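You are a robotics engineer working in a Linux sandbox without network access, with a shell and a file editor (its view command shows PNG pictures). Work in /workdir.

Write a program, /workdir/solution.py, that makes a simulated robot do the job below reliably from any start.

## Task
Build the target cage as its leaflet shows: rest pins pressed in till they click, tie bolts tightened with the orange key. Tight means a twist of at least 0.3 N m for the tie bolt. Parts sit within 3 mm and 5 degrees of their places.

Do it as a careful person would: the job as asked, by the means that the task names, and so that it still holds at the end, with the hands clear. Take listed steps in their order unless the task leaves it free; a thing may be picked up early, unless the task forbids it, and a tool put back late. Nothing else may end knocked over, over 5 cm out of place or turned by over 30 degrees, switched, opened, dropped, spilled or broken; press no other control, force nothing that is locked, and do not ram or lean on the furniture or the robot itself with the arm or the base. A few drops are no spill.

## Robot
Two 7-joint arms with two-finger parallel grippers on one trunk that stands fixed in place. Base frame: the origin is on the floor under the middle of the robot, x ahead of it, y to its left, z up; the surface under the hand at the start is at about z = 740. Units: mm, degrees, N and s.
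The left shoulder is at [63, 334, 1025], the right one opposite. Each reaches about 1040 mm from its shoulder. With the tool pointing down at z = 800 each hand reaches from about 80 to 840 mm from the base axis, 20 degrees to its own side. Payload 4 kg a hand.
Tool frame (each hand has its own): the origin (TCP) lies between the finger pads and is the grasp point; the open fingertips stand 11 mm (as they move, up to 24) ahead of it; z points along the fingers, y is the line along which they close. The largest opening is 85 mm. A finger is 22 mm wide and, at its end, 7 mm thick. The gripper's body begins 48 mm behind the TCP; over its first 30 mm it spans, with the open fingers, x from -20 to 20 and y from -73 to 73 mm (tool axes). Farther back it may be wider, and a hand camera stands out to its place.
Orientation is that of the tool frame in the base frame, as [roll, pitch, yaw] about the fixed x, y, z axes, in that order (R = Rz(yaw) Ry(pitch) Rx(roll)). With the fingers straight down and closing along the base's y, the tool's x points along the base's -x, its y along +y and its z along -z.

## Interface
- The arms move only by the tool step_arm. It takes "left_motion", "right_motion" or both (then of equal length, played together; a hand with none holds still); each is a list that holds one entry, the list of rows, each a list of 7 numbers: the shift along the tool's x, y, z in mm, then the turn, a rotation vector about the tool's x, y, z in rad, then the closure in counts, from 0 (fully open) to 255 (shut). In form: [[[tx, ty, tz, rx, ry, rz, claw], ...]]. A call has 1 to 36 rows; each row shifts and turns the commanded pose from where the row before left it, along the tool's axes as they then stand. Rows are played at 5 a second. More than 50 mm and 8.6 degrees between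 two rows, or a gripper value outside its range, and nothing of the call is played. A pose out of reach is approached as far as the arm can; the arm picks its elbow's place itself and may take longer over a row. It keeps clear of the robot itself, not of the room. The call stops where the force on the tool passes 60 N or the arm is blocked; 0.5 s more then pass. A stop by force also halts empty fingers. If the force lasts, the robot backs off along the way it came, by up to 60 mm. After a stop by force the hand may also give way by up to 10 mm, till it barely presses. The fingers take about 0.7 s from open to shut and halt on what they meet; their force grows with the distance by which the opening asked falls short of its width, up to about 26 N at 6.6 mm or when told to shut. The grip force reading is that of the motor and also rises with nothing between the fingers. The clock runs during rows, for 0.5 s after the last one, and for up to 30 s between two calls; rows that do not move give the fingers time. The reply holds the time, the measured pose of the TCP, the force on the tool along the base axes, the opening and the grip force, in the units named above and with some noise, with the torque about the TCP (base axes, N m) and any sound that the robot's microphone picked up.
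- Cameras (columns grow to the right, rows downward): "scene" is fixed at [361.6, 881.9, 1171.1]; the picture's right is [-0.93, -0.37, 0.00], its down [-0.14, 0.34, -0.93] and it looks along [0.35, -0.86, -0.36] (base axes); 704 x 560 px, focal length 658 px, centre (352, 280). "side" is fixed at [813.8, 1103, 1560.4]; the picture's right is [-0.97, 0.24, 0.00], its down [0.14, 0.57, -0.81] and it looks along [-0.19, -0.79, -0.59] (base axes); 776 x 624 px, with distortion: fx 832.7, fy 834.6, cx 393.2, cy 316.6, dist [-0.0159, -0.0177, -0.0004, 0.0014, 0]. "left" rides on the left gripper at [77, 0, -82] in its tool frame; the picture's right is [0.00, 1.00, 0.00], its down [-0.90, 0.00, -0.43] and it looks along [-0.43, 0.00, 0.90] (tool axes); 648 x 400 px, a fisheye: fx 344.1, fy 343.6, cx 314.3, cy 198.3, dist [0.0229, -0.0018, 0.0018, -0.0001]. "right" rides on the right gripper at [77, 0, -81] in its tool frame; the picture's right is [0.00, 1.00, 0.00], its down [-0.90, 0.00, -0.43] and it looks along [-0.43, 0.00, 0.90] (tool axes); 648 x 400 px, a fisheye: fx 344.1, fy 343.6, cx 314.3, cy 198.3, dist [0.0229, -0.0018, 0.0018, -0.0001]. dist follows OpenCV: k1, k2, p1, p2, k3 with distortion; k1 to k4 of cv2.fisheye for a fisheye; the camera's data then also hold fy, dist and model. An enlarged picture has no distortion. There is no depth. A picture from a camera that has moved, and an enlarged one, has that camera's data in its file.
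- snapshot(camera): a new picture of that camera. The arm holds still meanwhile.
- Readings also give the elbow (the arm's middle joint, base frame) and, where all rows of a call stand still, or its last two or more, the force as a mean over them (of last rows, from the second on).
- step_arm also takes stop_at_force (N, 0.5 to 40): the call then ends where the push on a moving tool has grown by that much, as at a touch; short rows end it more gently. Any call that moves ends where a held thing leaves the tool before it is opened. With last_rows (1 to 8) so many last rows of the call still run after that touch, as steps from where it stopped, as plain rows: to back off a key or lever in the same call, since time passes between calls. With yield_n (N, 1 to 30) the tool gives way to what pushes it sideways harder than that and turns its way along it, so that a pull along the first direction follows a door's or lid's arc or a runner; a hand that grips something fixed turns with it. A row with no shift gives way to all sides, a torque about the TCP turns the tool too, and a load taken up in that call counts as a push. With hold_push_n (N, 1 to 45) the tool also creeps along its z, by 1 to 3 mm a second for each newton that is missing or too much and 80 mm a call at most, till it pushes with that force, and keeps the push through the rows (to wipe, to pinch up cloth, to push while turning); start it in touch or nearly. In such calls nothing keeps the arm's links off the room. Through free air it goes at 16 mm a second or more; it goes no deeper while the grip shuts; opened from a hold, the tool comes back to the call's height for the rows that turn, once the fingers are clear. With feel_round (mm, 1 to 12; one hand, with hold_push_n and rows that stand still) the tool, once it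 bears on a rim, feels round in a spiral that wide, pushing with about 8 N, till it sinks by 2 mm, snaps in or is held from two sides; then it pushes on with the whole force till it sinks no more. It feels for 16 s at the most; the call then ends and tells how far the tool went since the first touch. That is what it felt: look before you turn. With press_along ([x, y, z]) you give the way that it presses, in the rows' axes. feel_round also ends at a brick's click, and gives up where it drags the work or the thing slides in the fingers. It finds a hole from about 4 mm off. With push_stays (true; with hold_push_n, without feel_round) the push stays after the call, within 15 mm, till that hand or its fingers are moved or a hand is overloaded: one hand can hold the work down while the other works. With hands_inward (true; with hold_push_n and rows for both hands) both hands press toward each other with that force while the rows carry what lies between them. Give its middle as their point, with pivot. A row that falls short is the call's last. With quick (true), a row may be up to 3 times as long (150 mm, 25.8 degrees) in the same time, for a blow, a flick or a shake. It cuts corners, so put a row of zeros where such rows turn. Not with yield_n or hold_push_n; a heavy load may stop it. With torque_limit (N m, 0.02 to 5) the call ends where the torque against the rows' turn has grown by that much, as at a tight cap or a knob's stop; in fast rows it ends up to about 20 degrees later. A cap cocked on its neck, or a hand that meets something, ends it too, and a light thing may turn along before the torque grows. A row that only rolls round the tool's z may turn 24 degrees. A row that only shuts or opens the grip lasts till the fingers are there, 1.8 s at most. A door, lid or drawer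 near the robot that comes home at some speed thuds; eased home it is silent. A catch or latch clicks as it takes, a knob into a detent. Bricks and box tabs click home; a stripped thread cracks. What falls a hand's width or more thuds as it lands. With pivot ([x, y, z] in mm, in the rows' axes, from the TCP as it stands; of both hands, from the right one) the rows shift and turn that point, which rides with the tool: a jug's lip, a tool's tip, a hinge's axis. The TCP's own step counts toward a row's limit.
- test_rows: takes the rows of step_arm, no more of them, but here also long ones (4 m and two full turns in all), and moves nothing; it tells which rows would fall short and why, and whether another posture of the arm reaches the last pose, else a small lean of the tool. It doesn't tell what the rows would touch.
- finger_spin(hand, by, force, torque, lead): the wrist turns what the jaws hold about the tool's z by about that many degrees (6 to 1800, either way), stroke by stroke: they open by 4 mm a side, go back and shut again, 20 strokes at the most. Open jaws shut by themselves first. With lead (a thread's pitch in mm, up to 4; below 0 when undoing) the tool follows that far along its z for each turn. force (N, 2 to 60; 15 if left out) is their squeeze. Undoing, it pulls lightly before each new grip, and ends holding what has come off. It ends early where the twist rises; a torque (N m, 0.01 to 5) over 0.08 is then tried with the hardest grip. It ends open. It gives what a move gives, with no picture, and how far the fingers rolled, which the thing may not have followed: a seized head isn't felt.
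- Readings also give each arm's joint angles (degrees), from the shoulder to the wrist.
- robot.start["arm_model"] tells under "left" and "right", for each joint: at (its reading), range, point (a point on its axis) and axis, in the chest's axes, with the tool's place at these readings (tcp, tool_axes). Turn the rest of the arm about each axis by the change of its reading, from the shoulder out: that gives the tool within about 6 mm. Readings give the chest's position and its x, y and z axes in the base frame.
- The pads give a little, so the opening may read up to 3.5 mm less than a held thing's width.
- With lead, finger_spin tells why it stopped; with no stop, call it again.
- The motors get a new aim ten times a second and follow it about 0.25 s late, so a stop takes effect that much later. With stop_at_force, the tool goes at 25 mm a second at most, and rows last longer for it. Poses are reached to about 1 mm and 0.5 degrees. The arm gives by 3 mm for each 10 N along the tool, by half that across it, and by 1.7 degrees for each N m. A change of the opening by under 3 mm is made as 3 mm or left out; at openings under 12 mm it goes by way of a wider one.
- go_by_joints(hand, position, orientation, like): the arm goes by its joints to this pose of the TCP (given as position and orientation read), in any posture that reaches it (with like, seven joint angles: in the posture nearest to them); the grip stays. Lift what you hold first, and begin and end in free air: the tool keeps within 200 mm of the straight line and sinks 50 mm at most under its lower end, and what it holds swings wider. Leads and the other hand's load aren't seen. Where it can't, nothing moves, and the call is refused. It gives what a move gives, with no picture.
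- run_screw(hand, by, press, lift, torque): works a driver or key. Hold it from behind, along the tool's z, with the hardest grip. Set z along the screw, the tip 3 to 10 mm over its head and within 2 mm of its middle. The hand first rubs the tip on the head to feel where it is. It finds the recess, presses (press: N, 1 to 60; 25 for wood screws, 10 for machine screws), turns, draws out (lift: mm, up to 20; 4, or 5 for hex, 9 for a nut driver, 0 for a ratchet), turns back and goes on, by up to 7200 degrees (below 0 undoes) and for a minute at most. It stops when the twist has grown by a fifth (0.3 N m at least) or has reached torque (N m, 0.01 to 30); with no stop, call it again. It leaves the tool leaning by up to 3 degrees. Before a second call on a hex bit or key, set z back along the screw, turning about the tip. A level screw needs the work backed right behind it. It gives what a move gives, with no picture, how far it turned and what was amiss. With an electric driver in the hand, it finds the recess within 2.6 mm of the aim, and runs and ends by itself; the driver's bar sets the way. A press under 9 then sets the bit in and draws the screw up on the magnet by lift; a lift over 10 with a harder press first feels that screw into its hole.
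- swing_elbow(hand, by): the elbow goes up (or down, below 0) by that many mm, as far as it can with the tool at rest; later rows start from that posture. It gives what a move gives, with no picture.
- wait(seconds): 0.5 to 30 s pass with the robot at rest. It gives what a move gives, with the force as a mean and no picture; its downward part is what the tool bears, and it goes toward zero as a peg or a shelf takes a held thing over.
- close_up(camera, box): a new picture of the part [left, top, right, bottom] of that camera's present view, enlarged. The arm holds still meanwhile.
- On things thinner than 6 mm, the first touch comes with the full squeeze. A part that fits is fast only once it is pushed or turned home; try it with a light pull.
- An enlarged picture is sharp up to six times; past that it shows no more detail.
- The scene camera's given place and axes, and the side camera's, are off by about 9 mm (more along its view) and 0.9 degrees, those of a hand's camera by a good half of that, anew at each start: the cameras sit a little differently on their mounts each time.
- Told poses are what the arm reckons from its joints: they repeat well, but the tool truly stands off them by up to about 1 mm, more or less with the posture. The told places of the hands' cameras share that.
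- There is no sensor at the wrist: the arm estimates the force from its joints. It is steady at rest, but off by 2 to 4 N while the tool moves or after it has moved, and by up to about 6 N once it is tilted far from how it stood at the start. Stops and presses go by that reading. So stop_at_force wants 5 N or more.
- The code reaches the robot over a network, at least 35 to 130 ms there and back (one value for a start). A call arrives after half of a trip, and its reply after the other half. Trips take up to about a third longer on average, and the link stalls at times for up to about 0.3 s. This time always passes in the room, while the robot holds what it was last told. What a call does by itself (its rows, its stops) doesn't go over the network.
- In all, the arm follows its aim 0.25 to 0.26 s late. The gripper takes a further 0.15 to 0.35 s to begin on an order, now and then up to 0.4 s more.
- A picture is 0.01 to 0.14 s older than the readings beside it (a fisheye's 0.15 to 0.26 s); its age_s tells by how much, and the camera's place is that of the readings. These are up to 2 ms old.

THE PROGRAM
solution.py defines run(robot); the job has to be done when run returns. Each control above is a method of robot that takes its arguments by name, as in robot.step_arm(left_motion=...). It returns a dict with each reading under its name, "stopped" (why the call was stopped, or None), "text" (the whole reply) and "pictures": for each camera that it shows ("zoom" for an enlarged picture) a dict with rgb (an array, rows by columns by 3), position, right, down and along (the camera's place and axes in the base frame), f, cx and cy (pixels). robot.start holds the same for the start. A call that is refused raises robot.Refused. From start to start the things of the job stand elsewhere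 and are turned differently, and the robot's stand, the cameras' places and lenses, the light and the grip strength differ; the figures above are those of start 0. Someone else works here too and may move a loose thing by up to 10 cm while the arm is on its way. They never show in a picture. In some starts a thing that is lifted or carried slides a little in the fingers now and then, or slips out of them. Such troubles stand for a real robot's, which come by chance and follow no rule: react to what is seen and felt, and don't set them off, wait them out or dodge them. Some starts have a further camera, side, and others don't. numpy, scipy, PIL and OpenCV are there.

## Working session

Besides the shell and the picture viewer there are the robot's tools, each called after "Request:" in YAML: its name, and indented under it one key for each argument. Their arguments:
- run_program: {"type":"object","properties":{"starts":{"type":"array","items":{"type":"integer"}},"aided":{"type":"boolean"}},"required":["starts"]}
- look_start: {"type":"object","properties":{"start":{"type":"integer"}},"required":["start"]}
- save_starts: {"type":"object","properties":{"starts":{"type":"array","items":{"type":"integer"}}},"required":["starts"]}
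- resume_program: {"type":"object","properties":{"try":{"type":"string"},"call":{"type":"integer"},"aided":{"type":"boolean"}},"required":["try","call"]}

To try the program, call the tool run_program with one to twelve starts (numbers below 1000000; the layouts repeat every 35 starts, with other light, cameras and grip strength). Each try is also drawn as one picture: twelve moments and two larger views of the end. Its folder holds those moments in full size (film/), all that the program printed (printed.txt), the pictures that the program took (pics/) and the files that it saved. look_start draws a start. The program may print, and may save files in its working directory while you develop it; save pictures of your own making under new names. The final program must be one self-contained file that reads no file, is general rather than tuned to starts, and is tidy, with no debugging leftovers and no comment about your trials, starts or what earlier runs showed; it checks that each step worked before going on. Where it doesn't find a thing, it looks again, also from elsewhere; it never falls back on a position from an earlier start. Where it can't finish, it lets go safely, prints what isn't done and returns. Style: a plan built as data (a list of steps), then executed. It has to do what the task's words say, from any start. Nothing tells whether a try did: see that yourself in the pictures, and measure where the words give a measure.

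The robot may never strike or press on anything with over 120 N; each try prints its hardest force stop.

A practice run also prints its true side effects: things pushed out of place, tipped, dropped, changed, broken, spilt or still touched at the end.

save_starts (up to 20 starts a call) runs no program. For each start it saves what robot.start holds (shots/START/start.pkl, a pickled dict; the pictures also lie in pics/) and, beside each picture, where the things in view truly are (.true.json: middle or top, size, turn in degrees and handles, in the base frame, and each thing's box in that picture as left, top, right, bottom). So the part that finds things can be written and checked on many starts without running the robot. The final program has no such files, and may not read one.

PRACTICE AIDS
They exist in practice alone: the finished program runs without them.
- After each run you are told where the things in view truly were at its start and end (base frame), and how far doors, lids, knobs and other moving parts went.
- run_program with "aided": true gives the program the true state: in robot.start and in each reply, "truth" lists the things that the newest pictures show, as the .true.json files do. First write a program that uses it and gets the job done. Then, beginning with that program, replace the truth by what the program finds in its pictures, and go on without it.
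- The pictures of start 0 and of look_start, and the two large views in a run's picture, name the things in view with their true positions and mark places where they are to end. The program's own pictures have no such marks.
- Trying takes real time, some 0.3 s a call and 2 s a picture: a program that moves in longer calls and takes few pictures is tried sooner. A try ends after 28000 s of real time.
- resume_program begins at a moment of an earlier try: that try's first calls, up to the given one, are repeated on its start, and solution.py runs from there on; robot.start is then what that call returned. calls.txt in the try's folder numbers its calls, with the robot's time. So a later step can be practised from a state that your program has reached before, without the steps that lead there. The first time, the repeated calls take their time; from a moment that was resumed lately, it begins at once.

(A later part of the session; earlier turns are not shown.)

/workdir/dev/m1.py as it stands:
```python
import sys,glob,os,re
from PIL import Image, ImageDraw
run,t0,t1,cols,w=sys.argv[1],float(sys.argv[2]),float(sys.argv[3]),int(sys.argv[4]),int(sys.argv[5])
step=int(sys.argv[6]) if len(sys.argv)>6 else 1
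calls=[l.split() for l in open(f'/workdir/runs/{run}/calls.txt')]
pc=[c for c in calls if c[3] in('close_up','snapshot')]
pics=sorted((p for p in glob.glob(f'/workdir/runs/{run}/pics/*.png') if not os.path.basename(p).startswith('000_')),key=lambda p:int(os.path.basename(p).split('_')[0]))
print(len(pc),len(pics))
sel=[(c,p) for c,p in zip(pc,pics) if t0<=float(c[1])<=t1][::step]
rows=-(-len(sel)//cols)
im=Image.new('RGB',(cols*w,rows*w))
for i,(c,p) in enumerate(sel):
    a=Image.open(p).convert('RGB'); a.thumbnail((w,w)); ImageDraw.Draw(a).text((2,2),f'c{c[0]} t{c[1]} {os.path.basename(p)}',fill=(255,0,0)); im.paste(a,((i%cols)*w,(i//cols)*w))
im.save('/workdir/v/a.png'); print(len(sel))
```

Request:
run_program:
  starts: [140,141,142,143,144,146,147,148,149,150,151,180]

```text
start 140: the program ran to its end; ended at 1448 s after 667 calls; force stops 0; side effects: none; picture: runs/036_start140/film.png
truly, at the start (base frame, mm): cage base plate middle [682.0, 91.0, 747.0], turned -93.0 degrees; hexagon post middle [519.0, 254.0, 770.0], turned 64.0 degrees; hexagon post middle [672.0, 238.0, 770.0], turned -144.0 degrees; hexagon post middle [497.0, 368.0, 770.0], turned 132.0 degrees; hexagon post middle [565.0, 256.0, 751.0], turned -15.0 degrees; hexagon post middle [754.0, 235.0, 751.0], turned 163.0 degrees; hexagon post middle [473.0, 304.0, 770.0], turned 91.0 degrees; hexagon post middle [884.0, 370.0, 770.0], turned -4.0 degrees; hexagon post middle [811.0, 442.0, 770.0], turned -180.0 degrees; long cage bar middle [451.0, 137.0, 748.0], turned -102.0 degrees; short cage bar middle [583.0, 69.0, 748.0], turned -96.0 degrees; long cage bar middle [522.0, 128.0, 748.0], turned -95.0 degrees; short cage bar middle [591.0, 193.0, 748.0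], turned -94.0 degrees; tie bolt middle [616.0, -59.0, 814.0], turned -89.0 degrees; tie bolt middle [618.0, -123.0, 814.0], turned -89.0 degrees; tie bolt middle [676.0, -57.0, 814.0], turned -89.0 degrees
truly, at the end (base frame, mm): cage base plate middle [677.0, 93.0, 747.0], turned -92.0 degrees; hexagon post middle [644.0, 174.0, 776.0], turned 146.0 degrees; hexagon post middle [716.0, 171.0, 776.0], turned 148.0 degrees; hexagon post middle [716.0, 171.0, 837.0], turned 148.0 degrees; hexagon post middle [709.0, 11.0, 776.0], turned -92.0 degrees; hexagon post middle [637.0, 15.0, 776.0], turned -91.0 degrees; hexagon post middle [644.0, 175.0, 837.0], turned 29.0 degrees; hexagon post middle [637.0, 15.0, 837.0], turned 29.0 degrees; hexagon post middle [709.0, 11.0, 837.0], turned 146.0 degrees; long cage bar middle [640.0, 95.0, 807.0], turned -92.0 degrees; short cage bar middle [680.0, 173.0, 868.0], turned -3.0 degrees; long cage bar middle [713.0, 91.0, 807.0], turned -93.0 degrees; short cage bar middle [673.0, 13.0, 868.0], turned -3.0 degrees; tie bolt middle [644.0, 174.0, 815.0], turned -103.0 degrees; tie bolt middle [716.0, 171.0, 815.0], turned -93.0 degrees; tie bolt middle [709.0, 11.0, 815.0], turned -119.0 degrees
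The cage is built and its bolts are tight.

start 141: the program ran to its end; ended at 1367 s after 675 calls; force stops 0; side effects: none; picture: runs/036_start141/film.png
truly, at the start (base frame, mm): cage base plate middle [715.0, 14.0, 747.0], turned -90.0 degrees; hexagon post middle [561.0, 127.0, 770.0], turned -83.0 degrees; hexagon post middle [560.0, 16.0, 770.0], turned 142.0 degrees; hexagon post middle [477.0, 246.0, 770.0], turned 73.0 degrees; hexagon post middle [419.0, -66.0, 770.0], turned 8.0 degrees; hexagon post middle [539.0, 295.0, 770.0], turned -53.0 degrees; hexagon post middle [831.0, 260.0, 770.0], turned 93.0 degrees; hexagon post middle [485.0, 293.0, 770.0], turned 73.0 degrees; hexagon post middle [438.0, 158.0, 770.0], turned 154.0 degrees; long cage bar middle [460.0, 20.0, 748.0], turned -90.0 degrees; short cage bar middle [459.0, -156.0, 748.0], turned -81.0 degrees; long cage bar middle [512.0, 55.0, 748.0], turned -92.0 degrees; short cage bar middle [627.0, 48.0, 748.0], turned -85.0 degrees; tie bolt middle [687.0, -197.0, 814.0], turned -90.0 degrees; tie bolt middle [687.0, -261.0, 814.0], turned -90.0 degrees; tie bolt middle [747.0, -197.0, 814.0], turned -90.0 degrees
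truly, at the end (base frame, mm): cage base plate middle [707.0, 14.0, 747.0], turned -91.0 degrees; hexagon post middle [743.0, -66.0, 776.0], turned -91.0 degrees; hexagon post middle [670.0, -66.0, 776.0], turned 149.0 degrees; hexagon post middle [742.0, -66.0, 837.0], turned 29.0 degrees; hexagon post middle [744.0, 93.0, 776.0], turned 30.0 degrees; hexagon post middle [672.0, 94.0, 776.0], turned -91.0 degrees; hexagon post middle [744.0, 93.0, 837.0], turned 150.0 degrees; hexagon post middle [672.0, 94.0, 837.0], turned 29.0 degrees; hexagon post middle [670.0, -66.0, 837.0], turned 150.0 degrees; long cage bar middle [671.0, 14.0, 807.0], turned -91.0 degrees; short cage bar middle [708.0, 94.0, 868.0], turned -1.0 degrees; long cage bar middle [744.0, 14.0, 807.0], turned -91.0 degrees; short cage bar middle [706.0, -66.0, 868.0], turned 0.0 degrees; tie bolt middle [744.0, 93.0, 815.0], turned -86.0 degrees; tie bolt middle [742.0, -67.0, 815.0], turned -164.0 degrees; tie bolt middle [672.0, 94.0, 815.0], turned -83.0 degrees
lay a long bar (2 of 2): the long bar is not where it was
The cage is built and its bolts are tight.

start 142: the program ran to its end; ended at 1413 s after 717 calls; force stops 0; side effects: none; picture: runs/036_start142/film.png
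truly, at the start (base frame, mm): cage base plate middle [665.0, -17.0, 747.0], turned -87.0 degrees; hexagon post middle [859.0, 234.0, 770.0], turned 140.0 degrees; hexagon post middle [455.0, 84.0, 770.0], turned -98.0 degrees; hexagon post middle [452.0, 208.0, 770.0], turned 154.0 degrees; hexagon post middle [473.0, 153.0, 770.0], turned 38.0 degrees; hexagon post middle [630.0, 96.0, 760.0], turned 140.0 degrees; hexagon post middle [757.0, -76.0, 770.0], turned 70.0 degrees; hexagon post middle [553.0, 247.0, 770.0], turned -156.0 degrees; hexagon post middle [725.0, 146.0, 776.0], turned -90.0 degrees; long cage bar middle [450.0, -77.0, 748.0], turned -102.0 degrees; short cage bar middle [552.0, -91.0, 748.0], turned -90.0 degrees; long cage bar middle [510.0, -36.0, 748.0], turned -90.0 degrees; short cage bar middle [577.0, 29.0, 748.0], turned -90.0 degrees; tie bolt middle [686.0, -208.0, 814.0], turned -95.0 degrees; tie bolt middle [681.0, -271.0, 814.0], turned -95.0 degrees; tie bolt middle [746.0, -213.0, 814.0], turned -95.0 degrees
truly, at the end (base frame, mm): cage base plate middle [656.0, -16.0, 747.0], turned -87.0 degrees; hexagon post middle [616.0, 62.0, 837.0], turned 28.0 degrees; hexagon post middle [616.0, 62.0, 776.0], turned -91.0 degrees; hexagon post middle [688.0, 65.0, 837.0], turned 153.0 degrees; hexagon post middle [623.0, -98.0, 837.0], turned 28.0 degrees; hexagon post middle [623.0, -98.0, 776.0], turned 154.0 degrees; hexagon post middle [696.0, -94.0, 837.0], turned 32.0 degrees; hexagon post middle [688.0, 65.0, 776.0], turned 152.0 degrees; hexagon post middle [696.0, -95.0, 776.0], turned -88.0 degrees; long cage bar middle [692.0, -15.0, 807.0], turned -87.0 degrees; short cage bar middle [652.0, 64.0, 868.0],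 turned 2.0 degrees; long cage bar middle [620.0, -17.0, 807.0], turned -87.0 degrees; short cage bar middle [660.0, -96.0, 868.0], turned 2.0 degrees; tie bolt middle [688.0, 65.0, 815.0], turned -62.0 degrees; tie bolt middle [624.0, -98.0, 815.0], turned -79.0 degrees; tie bolt middle [695.0, -95.0, 815.0], turned -118.0 degrees
stand a lower post (1 of 4): the post has slipped out of the fingers
The cage is built and its bolts are tight.

start 143: the program ran to its end; ended at 1418 s after 683 calls; force stops 0; side effects: none; picture: runs/036_start143/film.png
truly, at the start (base frame, mm): cage base plate middle [693.0, 63.0, 747.0], turned -85.0 degrees; hexagon post middle [480.0, 272.0, 770.0], turned -131.0 degrees; hexagon post middle [436.0, -65.0, 770.0], turned 34.0 degrees; hexagon post middle [666.0, 199.0, 770.0], turned -88.0 degrees; hexagon post middle [524.0, 180.0, 770.0], turned 128.0 degrees; hexagon post middle [467.0, 213.0, 770.0], turned 169.0 degrees; hexagon post middle [777.0, 228.0, 760.0], turned -90.0 degrees; hexagon post middle [540.0, 354.0, 760.0], turned -32.0 degrees; hexagon post middle [799.0, 367.0, 770.0], turned 95.0 degrees; long cage bar middle [459.0, 78.0, 748.0], turned -89.0 degrees; short cage bar middle [579.0, -19.0, 748.0], turned -101.0 degrees; long cage bar middle [526.0, 34.0, 748.0], turned -87.0 degrees; short cage bar middle [577.0, 98.0, 748.0], turned -95.0 degrees; tie bolt middle [644.0, -126.0, 814.0], turned -83.0 degrees; tie bolt middle [652.0, -190.0, 814.0], turned -83.0 degrees; tie bolt middle [704.0, -119.0, 814.0], turned -83.0 degrees
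truly, at the end (base frame, mm): cage base plate middle [684.0, 63.0, 747.0], turned -85.0 degrees; hexagon post middle [641.0, 140.0, 837.0], turned 154.0 degrees; hexagon post middle [655.0, -20.0, 776.0], turned 35.0 degrees; hexagon post middle [641.0, 140.0, 776.0], turned -86.0 degrees; hexagon post middle [714.0, 146.0, 776.0], turned 155.0 degrees; hexagon post middle [654.0, -20.0, 837.0], turned 155.0 degrees; hexagon post middle [727.0, -14.0, 776.0], turned -85.0 degrees; hexagon post middle [726.0, -13.0, 837.0], turned 155.0 degrees; hexagon post middle [714.0, 146.0, 837.0], turned 155.0 degrees; long cage bar middle [720.0, 66.0, 807.0], turned -85.0 degrees; short cage bar middle [690.0, -16.0, 868.0], turned -175.0 degrees; long cage bar middle [648.0, 60.0, 807.0], turned -85.0 degrees; short cage bar middle [677.0, 143.0, 868.0], turned -175.0 degrees; tie bolt middle [642.0, 140.0, 815.0], turned -94.0 degrees; tie bolt middle [727.0, -14.0, 815.0], turned -75.0 degrees; tie bolt middle [713.0, 146.0, 815.0], turned -76.0 degrees
stand an upper post (2 of 4): the post is not where it was
The cage is built and its bolts are tight.

start 144: the program ran to its end; ended at 1346 s after 671 calls; force stops 0; side effects: none; picture: runs/036_start144/film.png
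truly, at the start (base frame, mm): cage base plate middle [676.0, -50.0, 747.0], turned -95.0 degrees; hexagon post middle [492.0, 171.0, 770.0], turned 47.0 degrees; hexagon post middle [721.0, 95.0, 770.0], turned -109.0 degrees; hexagon post middle [766.0, 97.0, 770.0], turned -9.0 degrees; hexagon post middle [794.0, 259.0, 770.0], turned -67.0 degrees; hexagon post middle [612.0, 100.0, 770.0], turned -77.0 degrees; hexagon post middle [470.0, 103.0, 770.0], turned 118.0 degrees; hexagon post middle [465.0, 243.0, 770.0], turned 104.0 degrees; hexagon post middle [442.0, 40.0, 770.0], turned 89.0 degrees; long cage bar middle [449.0, -84.0, 748.0], turned -79.0 degrees; short cage bar middle [580.0, -121.0, 748.0], turned -85.0 degrees; long cage bar middle [528.0, -17.0, 748.0], turned -94.0 degrees; short cage bar middle [583.0, 21.0, 748.0], turned -91.0 degrees; tie bolt middle [614.0, -235.0, 814.0], turned -95.0 degrees; tie bolt middle [609.0, -298.0, 814.0], turned -95.0 degrees; tie bolt middle [674.0, -239.0, 814.0], turned -95.0 degrees
truly, at the end (base frame, mm): cage base plate middle [670.0, -52.0, 747.0], turned -96.0 degrees; hexagon post middle [698.0, -135.0, 837.0], turned 25.0 degrees; hexagon post middle [626.0, -127.0, 837.0], turned -97.0 degrees; hexagon post middle [642.0, 31.0, 776.0], turned 22.0 degrees; hexagon post middle [714.0, 24.0, 776.0], turned -96.0 degrees; hexagon post middle [698.0, -135.0, 776.0], turned -94.0 degrees; hexagon post middle [626.0, -128.0, 776.0], turned 141.0 degrees; hexagon post middle [713.0, 25.0, 837.0], turned 26.0 degrees; hexagon post middle [642.0, 32.0, 837.0], turned 22.0 degrees; long cage bar middle [706.0, -55.0, 807.0], turned -96.0 degrees; short cage bar middle [662.0, -131.0, 868.0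], turned -6.0 degrees; long cage bar middle [633.0, -48.0, 807.0], turned -96.0 degrees; short cage bar middle [677.0, 28.0, 868.0], turned -6.0 degrees; tie bolt middle [713.0, 24.0, 815.0], turned -75.0 degrees; tie bolt middle [698.0, -135.0, 815.0], turned -41.0 degrees; tie bolt middle [626.0, -128.0, 815.0], turned -90.0 degrees
The cage is built and its bolts are tight.

start 146: the program ran to its end; ended at 2214 s after 1075 calls; force stops 0; side effects: none; picture: runs/036_start146/film.png
truly, at the start (base frame, mm): cage base plate middle [626.0, 92.0, 747.0], turned -90.0 degrees; hexagon post middle [548.0, 339.0, 770.0], turned -14.0 degrees; hexagon post middle [382.0, 279.0, 770.0], turned -2.0 degrees; hexagon post middle [440.0, 316.0, 770.0], turned -83.0 degrees; hexagon post middle [714.0, 23.0, 770.0], turned 22.0 degrees; hexagon post middle [615.0, 348.0, 770.0], turned -106.0 degrees; hexagon post middle [529.0, 183.0, 759.0], turned 178.0 degrees; hexagon post middle [716.0, 80.0, 770.0], turned 75.0 degrees; hexagon post middle [800.0, 299.0, 770.0], turned -67.0 degrees; long cage bar middle [408.0, 99.0, 748.0], turned -99.0 degrees; short cage bar middle [533.0, -21.0, 748.0], turned -81.0 degrees; long cage bar middle [465.0, 64.0, 748.0], turned -88.0 degrees; short cage bar middle [537.0, 112.0, 748.0], turned -96.0 degrees; tie bolt middle [569.0, -137.0, 814.0], turned -91.0 degrees; tie bolt middle [567.0, -201.0, 814.0], turned -91.0 degrees; tie bolt middle [629.0, -138.0, 814.0], turned -91.0 degrees
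truly, at the end (base frame, mm): cage base plate middle [620.0, 86.0, 747.0], turned -90.0 degrees; hexagon post middle [657.0, 166.0, 837.0], turned -90.0 degrees; hexagon post middle [584.0, 6.0, 837.0], turned 30.0 degrees; hexagon post middle [585.0, 166.0, 837.0], turned -91.0 degrees; hexagon post middle [657.0, 166.0, 776.0], turned 29.0 degrees; hexagon post middle [584.0, 6.0, 776.0], turned 151.0 degrees; hexagon post middle [656.0, 6.0, 776.0], turned -90.0 degrees; hexagon post middle [585.0, 166.0, 776.0], turned 150.0 degrees; hexagon post middle [656.0, 6.0, 837.0], turned -89.0 degrees; long cage bar middle [584.0, 87.0, 807.0], turned -90.0 degrees; short cage bar middle [620.0, 6.0, 868.0], turned 179.0 degrees; long cage bar middle [657.0, 86.0, 807.0], turned -90.0 degrees; short cage bar middle [621.0, 166.0, 868.0], turned 0.0 degrees; tie bolt middle [585.0, 166.0, 815.0], turned -80.0 degrees; tie bolt middle [657.0, 166.0, 815.0], turned -84.0 degrees; tie bolt middle [656.0, 6.0, 815.0], turned -77.0 degrees
stand an upper post (1 of 4): the post is not where it was
stand an upper post (1 of 4): the post has slipped out of the fingers
stand an upper post (3 of 4): something is in the way of the fingers
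lay a short bar (2 of 2): the short bar is not where it was
tighten a tie bolt (3 of 4): the key does not come out of the bolt
tighten a tie bolt (4 of 4): the plate is not where it was
tighten a tie bolt (4 of 4): the plate is not where it was
tighten a tie bolt (4 of 4): the plate is not where it was
The cage is built and its bolts are tight.

start 147: the program ran to its end; ended at 1418 s after 677 calls; force stops 0; side effects: none; picture: runs/036_start147/film.png
truly, at the start (base frame, mm): cage base plate middle [567.0, -38.0, 747.0], turned -89.0 degrees; hexagon post middle [406.0, 222.0, 770.0], turned 4.0 degrees; hexagon post middle [637.0, 97.0, 770.0], turned -26.0 degrees; hexagon post middle [391.0, 104.0, 770.0], turned -167.0 degrees; hexagon post middle [332.0, 162.0, 770.0], turned 140.0 degrees; hexagon post middle [548.0, 241.0, 770.0], turned -174.0 degrees; hexagon post middle [451.0, 250.0, 770.0], turned -85.0 degrees; hexagon post middle [392.0, 176.0, 770.0], turned 146.0 degrees; hexagon post middle [688.0, 236.0, 770.0], turned -65.0 degrees; long cage bar middle [359.0, -24.0, 748.0], turned -99.0 degrees; short cage bar middle [476.0, -98.0, 748.0], turned -90.0 degrees; long cage bar middle [429.0, -30.0, 748.0], turned -86.0 degrees; short cage bar middle [481.0, 39.0, 748.0], turned -91.0 degrees; tie bolt middle [533.0, -195.0, 814.0], turned -86.0 degrees; tie bolt middle [537.0, -259.0, 814.0], turned -86.0 degrees; tie bolt middle [593.0, -192.0, 814.0], turned -86.0 degrees
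truly, at the end (base frame, mm): cage base plate middle [566.0, -38.0, 747.0], turned -91.0 degrees; hexagon post middle [601.0, -118.0, 837.0], turned -91.0 degrees; hexagon post middle [602.0, 41.0, 776.0], turned -90.0 degrees; hexagon post middle [531.0, 42.0, 776.0], turned 150.0 degrees; hexagon post middle [531.0, 42.0, 837.0], turned 150.0 degrees; hexagon post middle [601.0, -118.0, 776.0], turned 151.0 degrees; hexagon post middle [603.0, 41.0, 837.0], turned 29.0 degrees; hexagon post middle [529.0, -117.0, 837.0], turned 149.0 degrees; hexagon post middle [529.0, -118.0, 776.0], turned -90.0 degrees; long cage bar middle [530.0, -37.0, 807.0], turned -90.0 degrees; short cage bar middle [565.0, -118.0, 868.0], turned -1.0 degrees; long cage bar middle [602.0, -39.0, 807.0], turned -91.0 degrees; short cage bar middle [567.0, 42.0, 868.0], turned -1.0 degrees; tie bolt middle [601.0, -118.0, 815.0], turned -101.0 degrees; tie bolt middle [529.0, -118.0, 815.0], turned -110.0 degrees; tie bolt middle [603.0, 42.0, 815.0], turned -116.0 degrees
lay a short bar (1 of 2): the short bar is not where it was
The cage is built and its bolts are tight.

start 148: the program ran to its end; ended at 991 s after 753 calls; force stops 0; side effects: none; picture: runs/036_start148/film.png
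truly, at the start (base frame, mm): cage base plate middle [701.0, -18.0, 747.0], turned -87.0 degrees; hexagon post middle [544.0, 297.0, 770.0], turned -48.0 degrees; hexagon post middle [492.0, 64.0, 770.0], turned 43.0 degrees; hexagon post middle [649.0, 290.0, 770.0], turned -23.0 degrees; hexagon post middle [465.0, 281.0, 770.0], turned 84.0 degrees; hexagon post middle [807.0, 279.0, 770.0], turned 73.0 degrees; hexagon post middle [709.0, 300.0, 770.0], turned 178.0 degrees; hexagon post middle [699.0, 138.0, 770.0], turned -71.0 degrees; hexagon post middle [754.0, 135.0, 770.0], turned -118.0 degrees; long cage bar middle [428.0, -8.0, 748.0], turned 99.0 degrees; short cage bar middle [441.0, -202.0, 748.0], turned -104.0 degrees; long cage bar middle [585.0, 19.0, 748.0], turned -104.0 degrees; short cage bar middle [445.0, 163.0, 748.0], turned -43.0 degrees; tie bolt middle [669.0, -165.0, 814.0], turned -90.0 degrees; tie bolt middle [670.0, -229.0, 814.0], turned -90.0 degrees; tie bolt middle [729.0, -165.0, 814.0], turned -90.0 degrees
truly, at the end (base frame, mm): cage base plate middle [701.0, -18.0, 747.0], turned -87.0 degrees; hexagon post middle [733.0, 63.0, 776.0], turned -87.0 degrees; hexagon post middle [661.0, 60.0, 776.0], turned 33.0 degrees; hexagon post middle [610.0, 196.0, 776.0], turned 120.0 degrees; hexagon post middle [740.0, -96.0, 776.0], turned 33.0 degrees; hexagon post middle [551.0, 254.0, 776.0], turned -90.0 degrees; hexagon post middle [610.0, 254.0, 776.0], turned -180.0 degrees; hexagon post middle [669.0, -100.0, 776.0], turned -147.0 degrees; hexagon post middle [552.0, 197.0, 776.0], turned -120.0 degrees; long cage bar middle [665.0, -20.0, 807.0], turned 93.0 degrees; short cage bar middle [441.0, -202.0,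 748.0], turned -104.0 degrees; long cage bar middle [737.0, -16.0, 807.0], turned -87.0 degrees; short cage bar middle [445.0, 163.0, 748.0], turned -43.0 degrees; tie bolt middle [669.0, -165.0, 814.0], turned -90.0 degrees; tie bolt middle [670.0, -229.0, 814.0], turned -90.0 degrees; tie bolt middle [729.0, -165.0, 814.0], turned -90.0 degrees
press in a rest pin (2 of 3): the rest pin has slipped out of the fingers
stand an upper post (1 of 4): the plate is not where it was
stand an upper post (1 of 4): the plate is not where it was
stand an upper post (1 of 4): the plate is not where it was
stand an upper post (1 of 4): the plate is not where it was
stand an upper post (1 of 4): the plate is not where it was
stand an upper post (1 of 4): the plate is not where it was
stand an upper post (1 of 4): the plate is not where it was
stand an upper post (1 of 4): the plate is not where it was
stand an upper post (1 of 4): the plate is not where it was
stand an upper post (1 of 4): the plate is not where it was
Not done: stand an upper post (1 of 4); stand an upper post (2 of 4); stand an upper post (3 of 4); stand an upper post (4 of 4); lay a short bar (1 of 2); lay a short bar (2 of 2); drop in a tie bolt (1 of 4); drop in a tie bolt (2 of 4); drop in a tie bolt (3 of 4); drop in a tie bolt (4 of 4); tighten a tie bolt (1 of 4); tighten a tie bolt (2 of 4); tighten a tie bolt (3 of 4); tighten a tie bolt (4 of 4)

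start 149: the program ran to its end; ended at 1338 s after 660 calls; force stops 0; side effects: none; picture: runs/036_start149/film.png
truly, at the start (base frame, mm): cage base plate middle [654.0, -92.0, 747.0], turned -81.0 degrees; hexagon post middle [536.0, -65.0, 770.0], turned -155.0 degrees; hexagon post middle [427.0, -221.0, 770.0], turned 161.0 degrees; hexagon post middle [552.0, 10.0, 770.0], turned -112.0 degrees; hexagon post middle [776.0, 162.0, 770.0], turned -101.0 degrees; hexagon post middle [370.0, -5.0, 770.0], turned -2.0 degrees; hexagon post middle [681.0, 45.0, 770.0], turned -92.0 degrees; hexagon post middle [386.0, 163.0, 770.0], turned -2.0 degrees; hexagon post middle [546.0, 205.0, 760.0], turned -4.0 degrees; long cage bar middle [421.0, -78.0, 748.0], turned -86.0 degrees; short cage bar middle [553.0, -182.0, 748.0], turned -95.0 degrees; long cage bar middle [473.0, -74.0, 748.0], turned -93.0 degrees; short cage bar middle [409.0, 84.0, 748.0], turned 51.0 degrees; tie bolt middle [625.0, -287.0, 814.0], turned -90.0 degrees; tie bolt middle [625.0, -351.0, 814.0], turned -90.0 degrees; tie bolt middle [685.0, -286.0, 814.0], turned -90.0 degrees
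truly, at the end (base frame, mm): cage base plate middle [647.0, -97.0, 747.0], turned -81.0 degrees; hexagon post middle [695.0, -170.0, 837.0], turned 161.0 degrees; hexagon post middle [670.0, -12.0, 837.0], turned 160.0 degrees; hexagon post middle [695.0, -170.0, 776.0], turned -81.0 degrees; hexagon post middle [599.0, -23.0, 837.0], turned -82.0 degrees; hexagon post middle [599.0, -23.0, 776.0], turned 40.0 degrees; hexagon post middle [671.0, -12.0, 776.0], turned -81.0 degrees; hexagon post middle [624.0, -181.0, 776.0], turned -81.0 degrees; hexagon post middle [624.0, -181.0, 837.0], turned -79.0 degrees; long cage bar middle [683.0, -90.0, 807.0], turned -81.0 degrees; short cage bar middle [660.0, -175.0, 868.0], turned -171.0 degrees; long cage bar middle [611.0, -102.0, 807.0], turned -81.0 degrees; short cage bar middle [634.0, -17.0, 868.0], turned 9.0 degrees; tie bolt middle [670.0, -12.0, 815.0], turned -33.0 degrees; tie bolt middle [624.0, -181.0, 815.0], turned -157.0 degrees; tie bolt middle [695.0, -170.0, 815.0], turned -108.0 degrees
The cage is built and its bolts are tight.

start 150: the program ran to its end; ended at 1388 s after 694 calls; force stops 0; side effects: none; picture: runs/036_start150/film.png
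truly, at the start (base frame, mm): cage base plate middle [701.0, 122.0, 747.0], turned 178.0 degrees; hexagon post middle [526.0, 285.0, 770.0], turned -32.0 degrees; hexagon post middle [582.0, 352.0, 770.0], turned -98.0 degrees; hexagon post middle [538.0, 342.0, 770.0], turned 132.0 degrees; hexagon post middle [463.0, 104.0, 770.0], turned 173.0 degrees; hexagon post middle [838.0, 339.0, 770.0], turned 46.0 degrees; hexagon post middle [669.0, 210.0, 770.0], turned -27.0 degrees; hexagon post middle [691.0, 348.0, 770.0], turned -62.0 degrees; hexagon post middle [779.0, 206.0, 770.0], turned 95.0 degrees; long cage bar middle [511.0, 69.0, 748.0], turned -86.0 degrees; short cage bar middle [707.0, -9.0, 748.0], turned -63.0 degrees; long cage bar middle [568.0, 70.0, 748.0], turned -90.0 degrees; short cage bar middle [514.0, 212.0, 748.0], turned 151.0 degrees; tie bolt middle [698.0, -147.0, 814.0], turned -93.0 degrees; tie bolt middle [695.0, -210.0, 814.0], turned -93.0 degrees; tie bolt middle [758.0, -150.0, 814.0], turned -93.0 degrees
truly, at the end (base frame, mm): cage base plate middle [695.0, 118.0, 747.0], turned 180.0 degrees; hexagon post middle [616.0, 154.0, 837.0], turned -60.0 degrees; hexagon post middle [615.0, 82.0, 776.0], turned 179.0 degrees; hexagon post middle [615.0, 82.0, 837.0], turned 59.0 degrees; hexagon post middle [616.0, 154.0, 776.0], turned -180.0 degrees; hexagon post middle [775.0, 81.0, 837.0], turned 60.0 degrees; hexagon post middle [775.0, 81.0, 776.0], turned -59.0 degrees; hexagon post middle [775.0, 153.0, 837.0], turned -121.0 degrees; hexagon post middle [776.0, 153.0, 776.0], turned 60.0 degrees; long cage bar middle [695.0, 81.0, 807.0], turned 0.0 degrees; short cage bar middle [775.0, 117.0, 868.0], turned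 90.0 degrees; long cage bar middle [696.0, 154.0, 807.0], turned 0.0 degrees; short cage bar middle [615.0, 118.0, 868.0], turned 89.0 degrees; tie bolt middle [775.0, 81.0, 815.0], turned -62.0 degrees; tie bolt middle [776.0, 153.0, 815.0], turned -67.0 degrees; tie bolt middle [615.0, 82.0, 815.0], turned -63.0 degrees
The cage is built and its bolts are tight.

start 151: the program ran to its end; ended at 1393 s after 690 calls; force stops 0; side effects: none; picture: runs/036_start151/film.png
truly, at the start (base frame, mm): cage base plate middle [670.0, -46.0, 747.0], turned -91.0 degrees; hexagon post middle [467.0, 211.0, 770.0], turned 78.0 degrees; hexagon post middle [484.0, 122.0, 770.0], turned 87.0 degrees; hexagon post middle [793.0, 258.0, 770.0], turned 105.0 degrees; hexagon post middle [613.0, 97.0, 770.0], turned -110.0 degrees; hexagon post middle [437.0, 117.0, 770.0], turned -124.0 degrees; hexagon post middle [550.0, 204.0, 776.0], turned 132.0 degrees; hexagon post middle [788.0, 190.0, 751.0], turned -100.0 degrees; hexagon post middle [826.0, 207.0, 770.0], turned -27.0 degrees; long cage bar middle [435.0, -43.0, 748.0], turned -90.0 degrees; short cage bar middle [559.0, -91.0, 748.0], turned -89.0 degrees; long cage bar middle [496.0, -17.0, 748.0], turned -100.0 degrees; short cage bar middle [564.0, 25.0, 748.0], turned -90.0 degrees; tie bolt middle [613.0, -213.0, 814.0], turned -85.0 degrees; tie bolt middle [618.0, -277.0, 814.0], turned -85.0 degrees; tie bolt middle [672.0, -208.0, 814.0], turned -85.0 degrees
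truly, at the end (base frame, mm): cage base plate middle [664.0, -47.0, 747.0], turned -91.0 degrees; hexagon post middle [701.0, 33.0, 837.0], turned 29.0 degrees; hexagon post middle [627.0, -127.0, 776.0], turned 30.0 degrees; hexagon post middle [628.0, 33.0, 776.0], turned 150.0 degrees; hexagon post middle [699.0, -127.0, 837.0], turned -91.0 degrees; hexagon post middle [627.0, -127.0, 837.0], turned -92.0 degrees; hexagon post middle [701.0, 32.0, 776.0], turned 149.0 degrees; hexagon post middle [699.0, -127.0, 776.0], turned 29.0 degrees; hexagon post middle [628.0, 33.0, 837.0], turned 29.0 degrees; long cage bar middle [627.0, -47.0, 807.0], turned -91.0 degrees; short cage bar middle [664.0, 33.0, 868.0], turned -1.0 degrees; long cage bar middle [700.0, -47.0, 807.0], turned -91.0 degrees; short cage bar middle [663.0, -127.0, 868.0], turned 0.0 degrees; tie bolt middle [699.0, -128.0, 815.0], turned -162.0 degrees; tie bolt middle [629.0, 33.0, 815.0], turned -146.0 degrees; tie bolt middle [627.0, -127.0, 815.0], turned -101.0 degrees
lay a short bar (2 of 2): the short bar has slipped out of the fingers
The cage is built and its bolts are tight.

start 180: the program ran to its end; ended at 1657 s after 762 calls; force stops 0; side effects: none; picture: runs/036_start180/film.png
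truly, at the start (base frame, mm): cage base plate middle [693.0, 122.0, 747.0], turned -96.0 degrees; hexagon post middle [748.0, 397.0, 770.0], turned -140.0 degrees; hexagon post middle [438.0, -2.0, 770.0], turned 46.0 degrees; hexagon post middle [586.0, 243.0, 770.0], turned -110.0 degrees; hexagon post middle [449.0, 400.0, 770.0], turned 155.0 degrees; hexagon post middle [584.0, 401.0, 770.0], turned -96.0 degrees; hexagon post middle [494.0, -1.0, 770.0], turned 174.0 degrees; hexagon post middle [855.0, 385.0, 770.0], turned -99.0 degrees; hexagon post middle [746.0, 235.0, 759.0], turned -33.0 degrees; long cage bar middle [470.0, 124.0, 748.0], turned -91.0 degrees; short cage bar middle [593.0, 143.0, 748.0], turned 82.0 degrees; long cage bar middle [530.0, 127.0, 748.0], turned -82.0 degrees; short cage bar middle [450.0, 314.0, 748.0], turned 98.0 degrees; tie bolt middle [595.0, -70.0, 814.0], turned -87.0 degrees; tie bolt middle [598.0, -134.0, 814.0], turned -87.0 degrees; tie bolt middle [655.0, -67.0, 814.0], turned -87.0 degrees
truly, at the end (base frame, mm): cage base plate middle [685.0, 121.0, 747.0], turned -96.0 degrees; hexagon post middle [729.0, 198.0, 837.0], turned 143.0 degrees; hexagon post middle [641.0, 46.0, 776.0], turned 25.0 degrees; hexagon post middle [712.0, 39.0, 837.0], turned -92.0 degrees; hexagon post middle [657.0, 205.0, 776.0], turned 142.0 degrees; hexagon post middle [657.0, 205.0, 837.0], turned -97.0 degrees; hexagon post middle [729.0, 198.0, 776.0], turned 143.0 degrees; hexagon post middle [712.0, 38.0, 776.0], turned -96.0 degrees; hexagon post middle [641.0, 46.0, 837.0], turned 27.0 degrees; long cage bar middle [649.0, 126.0, 807.0], turned -96.0 degrees; short cage bar middle [676.0, 42.0, 868.0], turned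 174.0 degrees; long cage bar middle [721.0, 118.0, 807.0], turned -96.0 degrees; short cage bar middle [693.0, 202.0, 868.0], turned 174.0 degrees; tie bolt middle [658.0, 205.0, 815.0], turned -88.0 degrees; tie bolt middle [729.0, 197.0, 815.0], turned -69.0 degrees; tie bolt middle [713.0, 38.0, 815.0], turned -93.0 degrees
press in a rest pin (1 of 3): the post has slipped out of the fingers
press in a rest pin (1 of 3): the rest pin is not where it was
The cage is built and its bolts are tight.
```

```bash
cd /workdir; cat dev/m2.py; awk '$2>380 && $2<640' runs/036_start148/calls.txt | grep -v test_rows | awk '{printf "%s:%s:%s ",$1,$2,substr($4,1,4)}'; python3 dev/m1.py 036_start148 440 600 6 310
```

```text
from rep import *
import pickle
class Fin:
    def __init__(s,run,plate,yaw):
        s.d=f'/workdir/runs/{run}'; n=run.split('start')[1]
        st=pickle.load(open(f'/workdir/shots/{n}/start.pkl','rb'))
        rob=types.SimpleNamespace(start=st); s.arms={k:Arm(rob,k) for k in('left','right')}
        s.m0={k:a.mount.copy() for k,a in s.arms.items()}
        calls=[l.split() for l in open(s.d+'/calls.txt')]
        pc=[c for c in calls if c[3] in('close_up','snapshot')]
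        fs=sorted((p for p in glob.glob(s.d+'/pics/*.png') if not os.path.basename(p).startswith('000_')),key=lambda p:int(os.path.basename(p).split('_')[0]))
        s.files={int(c[0]):f for c,f in zip(pc,fs)}; s.t={int(c[0]):float(c[1]) for c in pc}
        s.plate=upright(plate,yaw)
    def view(s,c,name,op=85):
        p=pic(s.files[c]); tool=told_pose(p)@inverse(s.m0[name]); a=s.arms[name]
        v=View(p,tool@a.mount,[(hand_shape(op),tool)]); v.rgb=p['rgb']; v.tool=tool; return v
    def seat(s,name,cs):
        a=s.arms[name]; S=[]; b=Bench(); b.table=740; b.add(PLATE,s.plate)
        for c in cs:
            v=s.view(c,name); T=find_fixture(b,PLATE,[v],s.plate,(170,130),yaw_of(s.plate)+np.arange(-12,13,4),slack=4)
            if T is None: print(c,'none'); continue
            f=fit_shape(PLATE.shape,T,[v],spread(6,10,1,3),6.0); f=fit_shape(PLATE.shape,f.pose,[v],spread(10,10,2,5),2.0)
            print(c,round(f.merit,2),f.count,f.pose[:3,3].round(1)); 
            if f.merit>.7: S.append((v,f))
        c,m,T,d=solve_mounting(S,a.mounting); a.mount,a.mounting=a.mount@c,m; print('seat',c[:3,3].round(1),T[:3,3].round(1),np.round(d,1)); return T
if __name__=='__main__':
    F=Fin('034_start145',(693,122,754),-96)
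    for c in F.files:
        if F.t[c]<170:
            p=pic(F.files[c]); print(c,F.t[c],os.path.basename(F.files[c]),p['position'])
240:382.7:step 241:384.1:step 242:385.2:step 244:389.8:step 245:389.9:clos 246:390.8:clos 247:392.0:step 248:394.2:step 249:394.9:step 250:395.9:step 251:396.7:step 252:397.4:step 253:398.6:step 254:400.2:step 255:400.2:clos 256:400.3:clos 259:404.7:step 260:404.7:clos 261:406.0:step 262:409.1:step 263:410.3:step 264:411.3:step 266:415.0:step 267:415.0:clos 268:415.2:clos 269:416.6:step 270:418.5:step 271:420.1:step 272:421.2:step 273:421.3:clos 274:421.4:clos 275:422.8:step 276:425.0:step 277:426.6:step 278:427.7:step 279:427.8:clos 280:427.9:clos 281:429.3:step 282:431.3:step 283:432.7:step 284:433.9:step 285:433.9:clos 286:434.0:clos 287:435.4:step 288:437.6:step 289:438.4:step 290:439.5:step 291:441.3:step 292:441.3:clos 293:441.4:clos 296:443.7:step 297:443.7:clos 298:445.0:step 299:448.2:step 300:449.5:step 301:451.3:step 303:456.3:step 304:456.4:clos 305:456.5:clos 306:458.0:step 307:460.2:step 308:461.2:step 309:462.2:step 310:463.0:step 311:463.7:step 312:464.7:step 313:466.5:step 314:466.5:clos 315:466.6:clos 318:470.1:step 319:470.2:clos 320:471.5:step 321:474.6:step 322:476.0:step 323:477.1:step 325:480.2:step 326:480.2:clos 327:480.4:clos 328:481.8:step 329:484.0:step 330:485.6:step 331:486.7:step 332:486.8:clos 333:486.9:clos 334:488.4:step 335:490.5:step 336:492.1:step 337:493.3:step 338:493.3:clos 339:493.5:clos 340:494.9:step 341:496.8:step 342:498.2:step 343:499.4:step 344:499.5:clos 345:499.7:clos 346:501.1:step 347:503.6:step 348:504.4:step 349:505.5:step 350:507.3:step 351:507.4:clos 352:507.4:clos 355:510.8:step 356:510.9:clos 357:512.2:step 358:514.8:step 359:515.9:step 360:516.9:step 362:519.9:step 363:520.0:clos 364:520.1:clos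 365:521.6:step 366:523.8:step 367:524.5:step 368:525.7:step 369:527.3:step 370:527.3:clos 371:527.4:clos 374:531.3:step 375:531.3:clos 376:532.6:step 377:535.2:step 378:536.4:step 379:537.3:step 381:540.4:step 382:540.4:clos 383:540.6:clos 384:542.1:step 385:544.6:step 386:545.4:step 387:546.5:step 388:548.1:step 389:548.1:clos 390:548.2:clos 392:553.5:step 394:560.4:go_b 397:564.8:step 398:566.0:step 399:566.0:clos 400:567.3:step 401:570.5:step 402:571.7:step 403:572.6:step 405:575.7:step 406:575.8:clos 407:575.9:clos 409:580.1:step 410:580.2:clos 411:580.4:clos 412:581.8:step 413:584.2:step 414:585.0:step 415:586.2:step 416:588.0:step 417:588.0:clos 418:588.1:clos 420:590.5:step 421:590.6:snap 423:593.7:step 424:593.8:snap 426:597.3:step 427:597.4:snap 429:600.6:step 430:600.6:snap 433:605.8:step 434:605.9:clos 435:607.2:step 436:610.3:step 437:611.5:step 438:612.5:step 440:616.2:step 441:616.2:clos 442:616.4:clos 444:621.8:step 445:621.9:clos 446:622.0:clos 447:623.4:step 448:625.9:step 449:626.7:step 450:627.6:step 451:629.4:step 452:629.5:clos 453:629.5:clos 455:633.4:step 456:633.4:snap 458:636.6:step 459:636.6:snap 205 205
38
```

View /workdir/v/a.png

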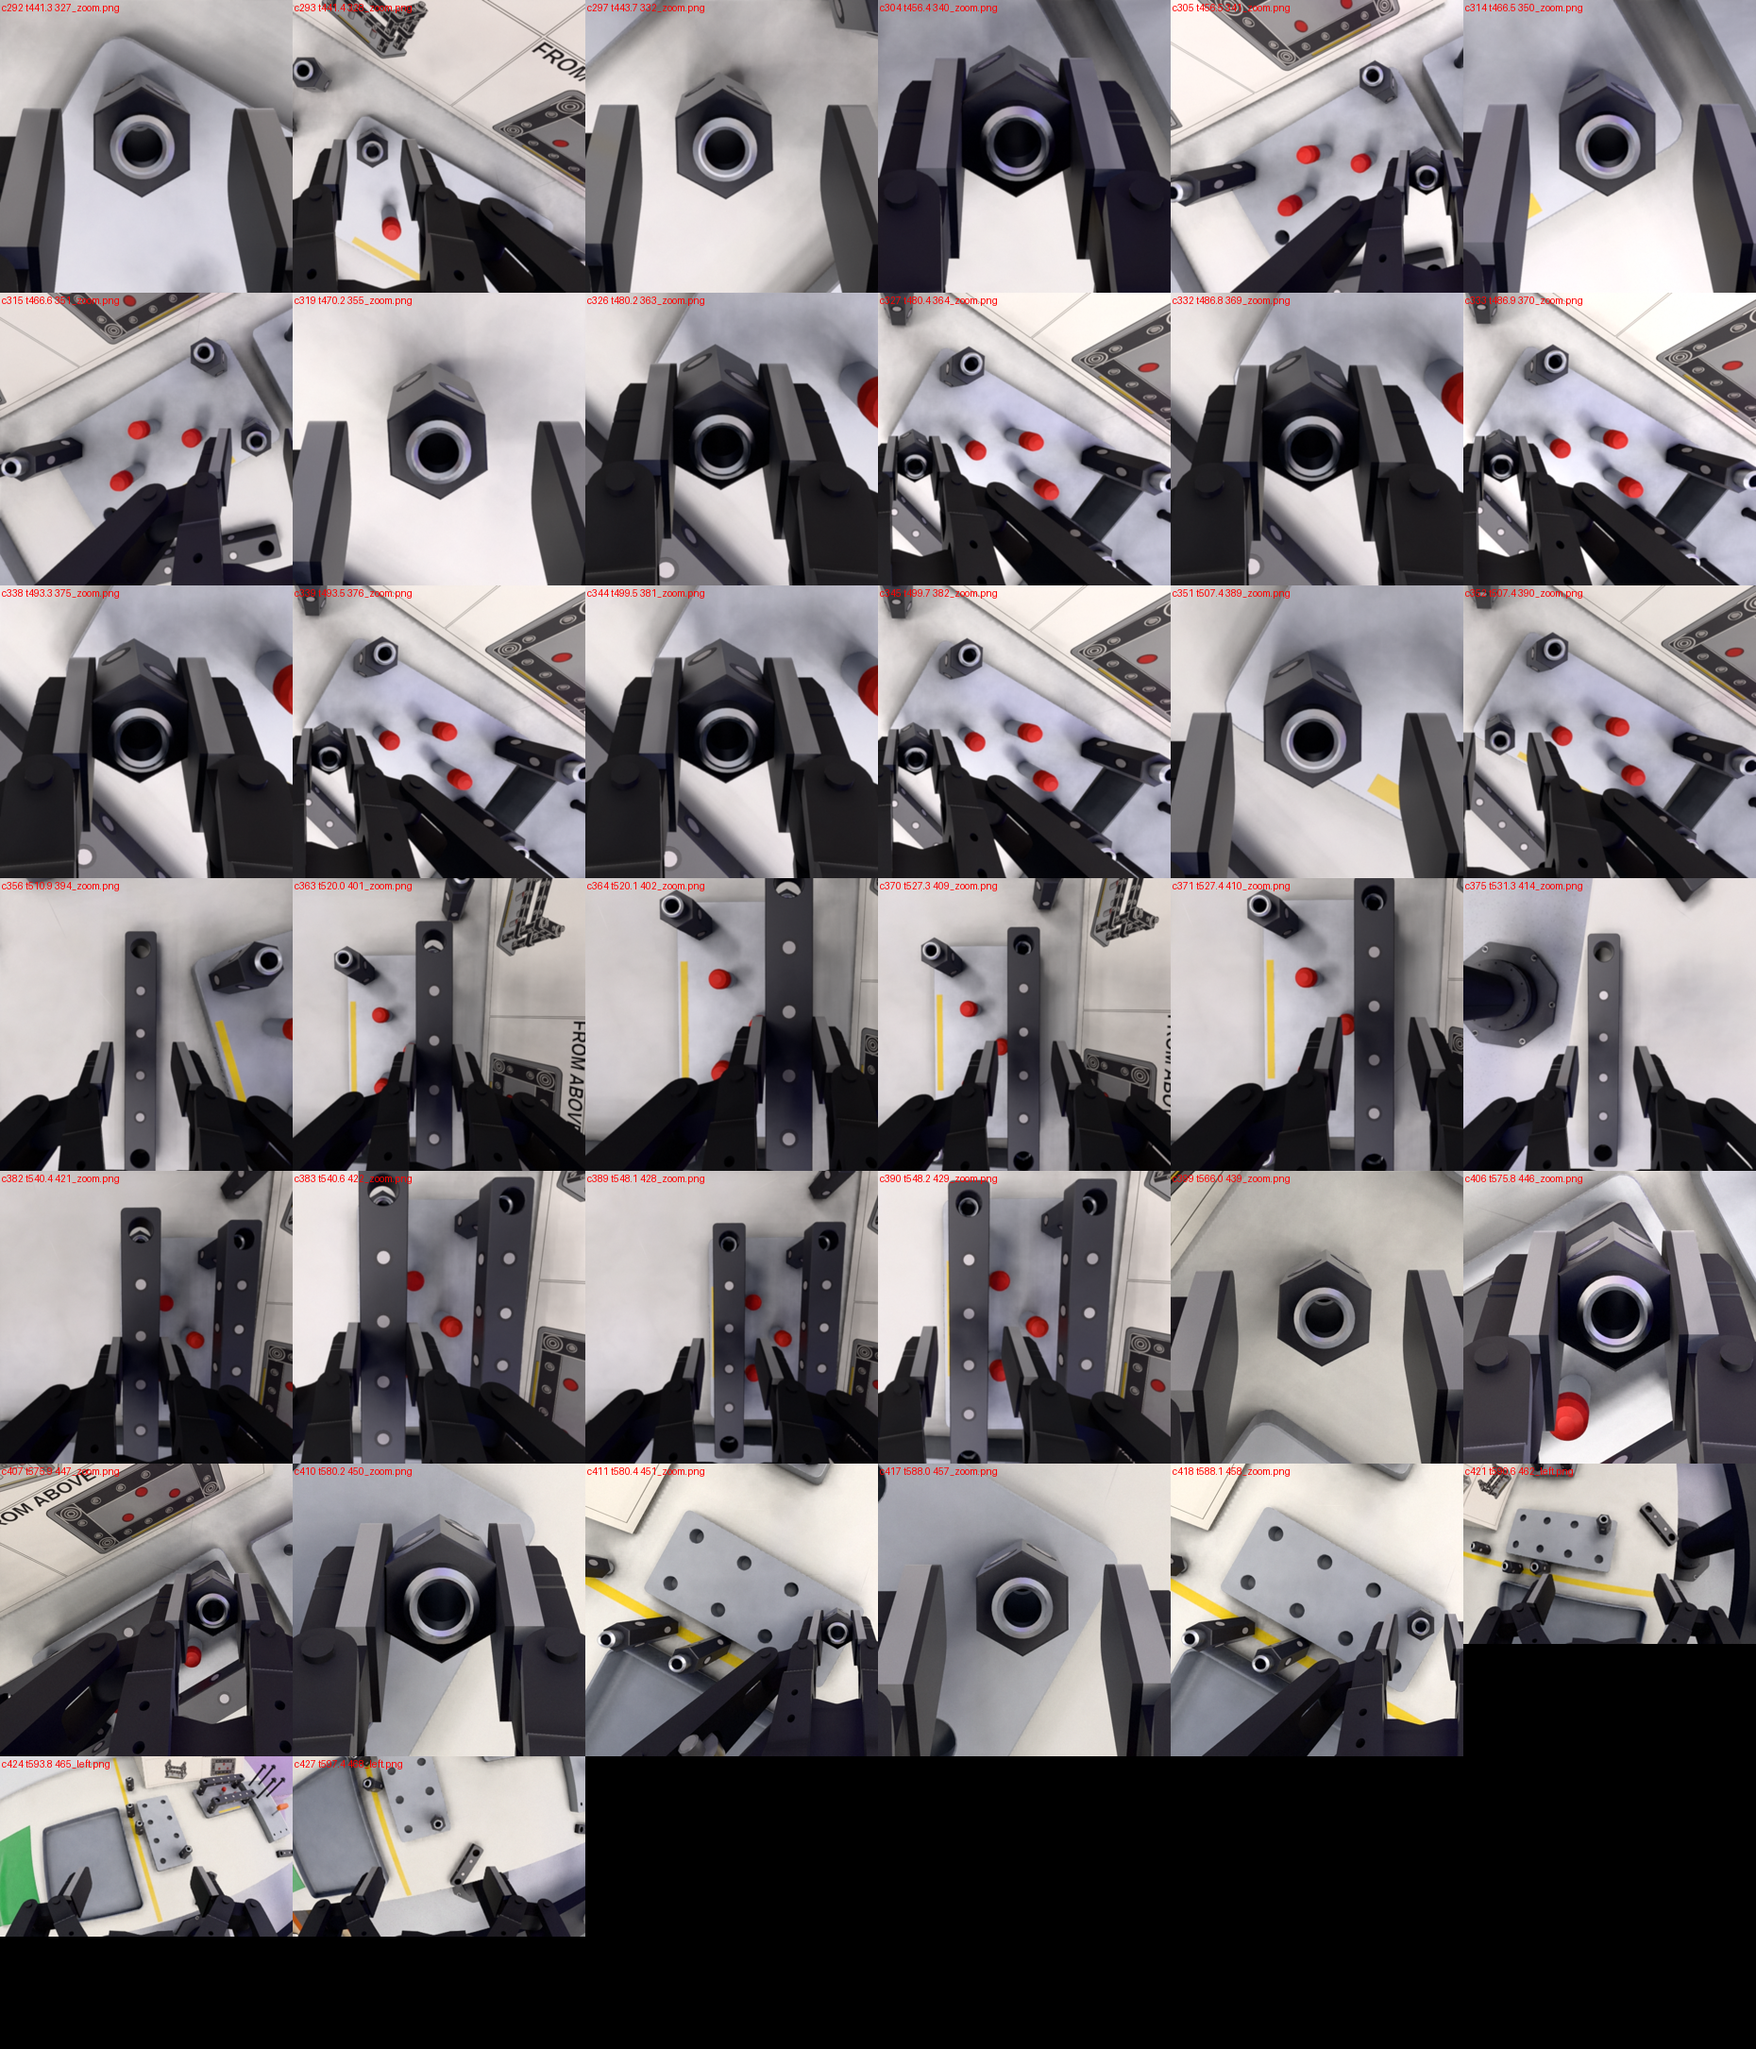

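Request:
save_starts:
  starts: [148,146]

```text
shots/148: start.pkl, pics/000_scene.true.json, pics/000_right.true.json, pics/000_left.true.json, pics/000_side.true.json
shots/146: start.pkl, pics/000_scene.true.json, pics/000_right.true.json, pics/000_left.true.json, pics/000_side.true.json
```

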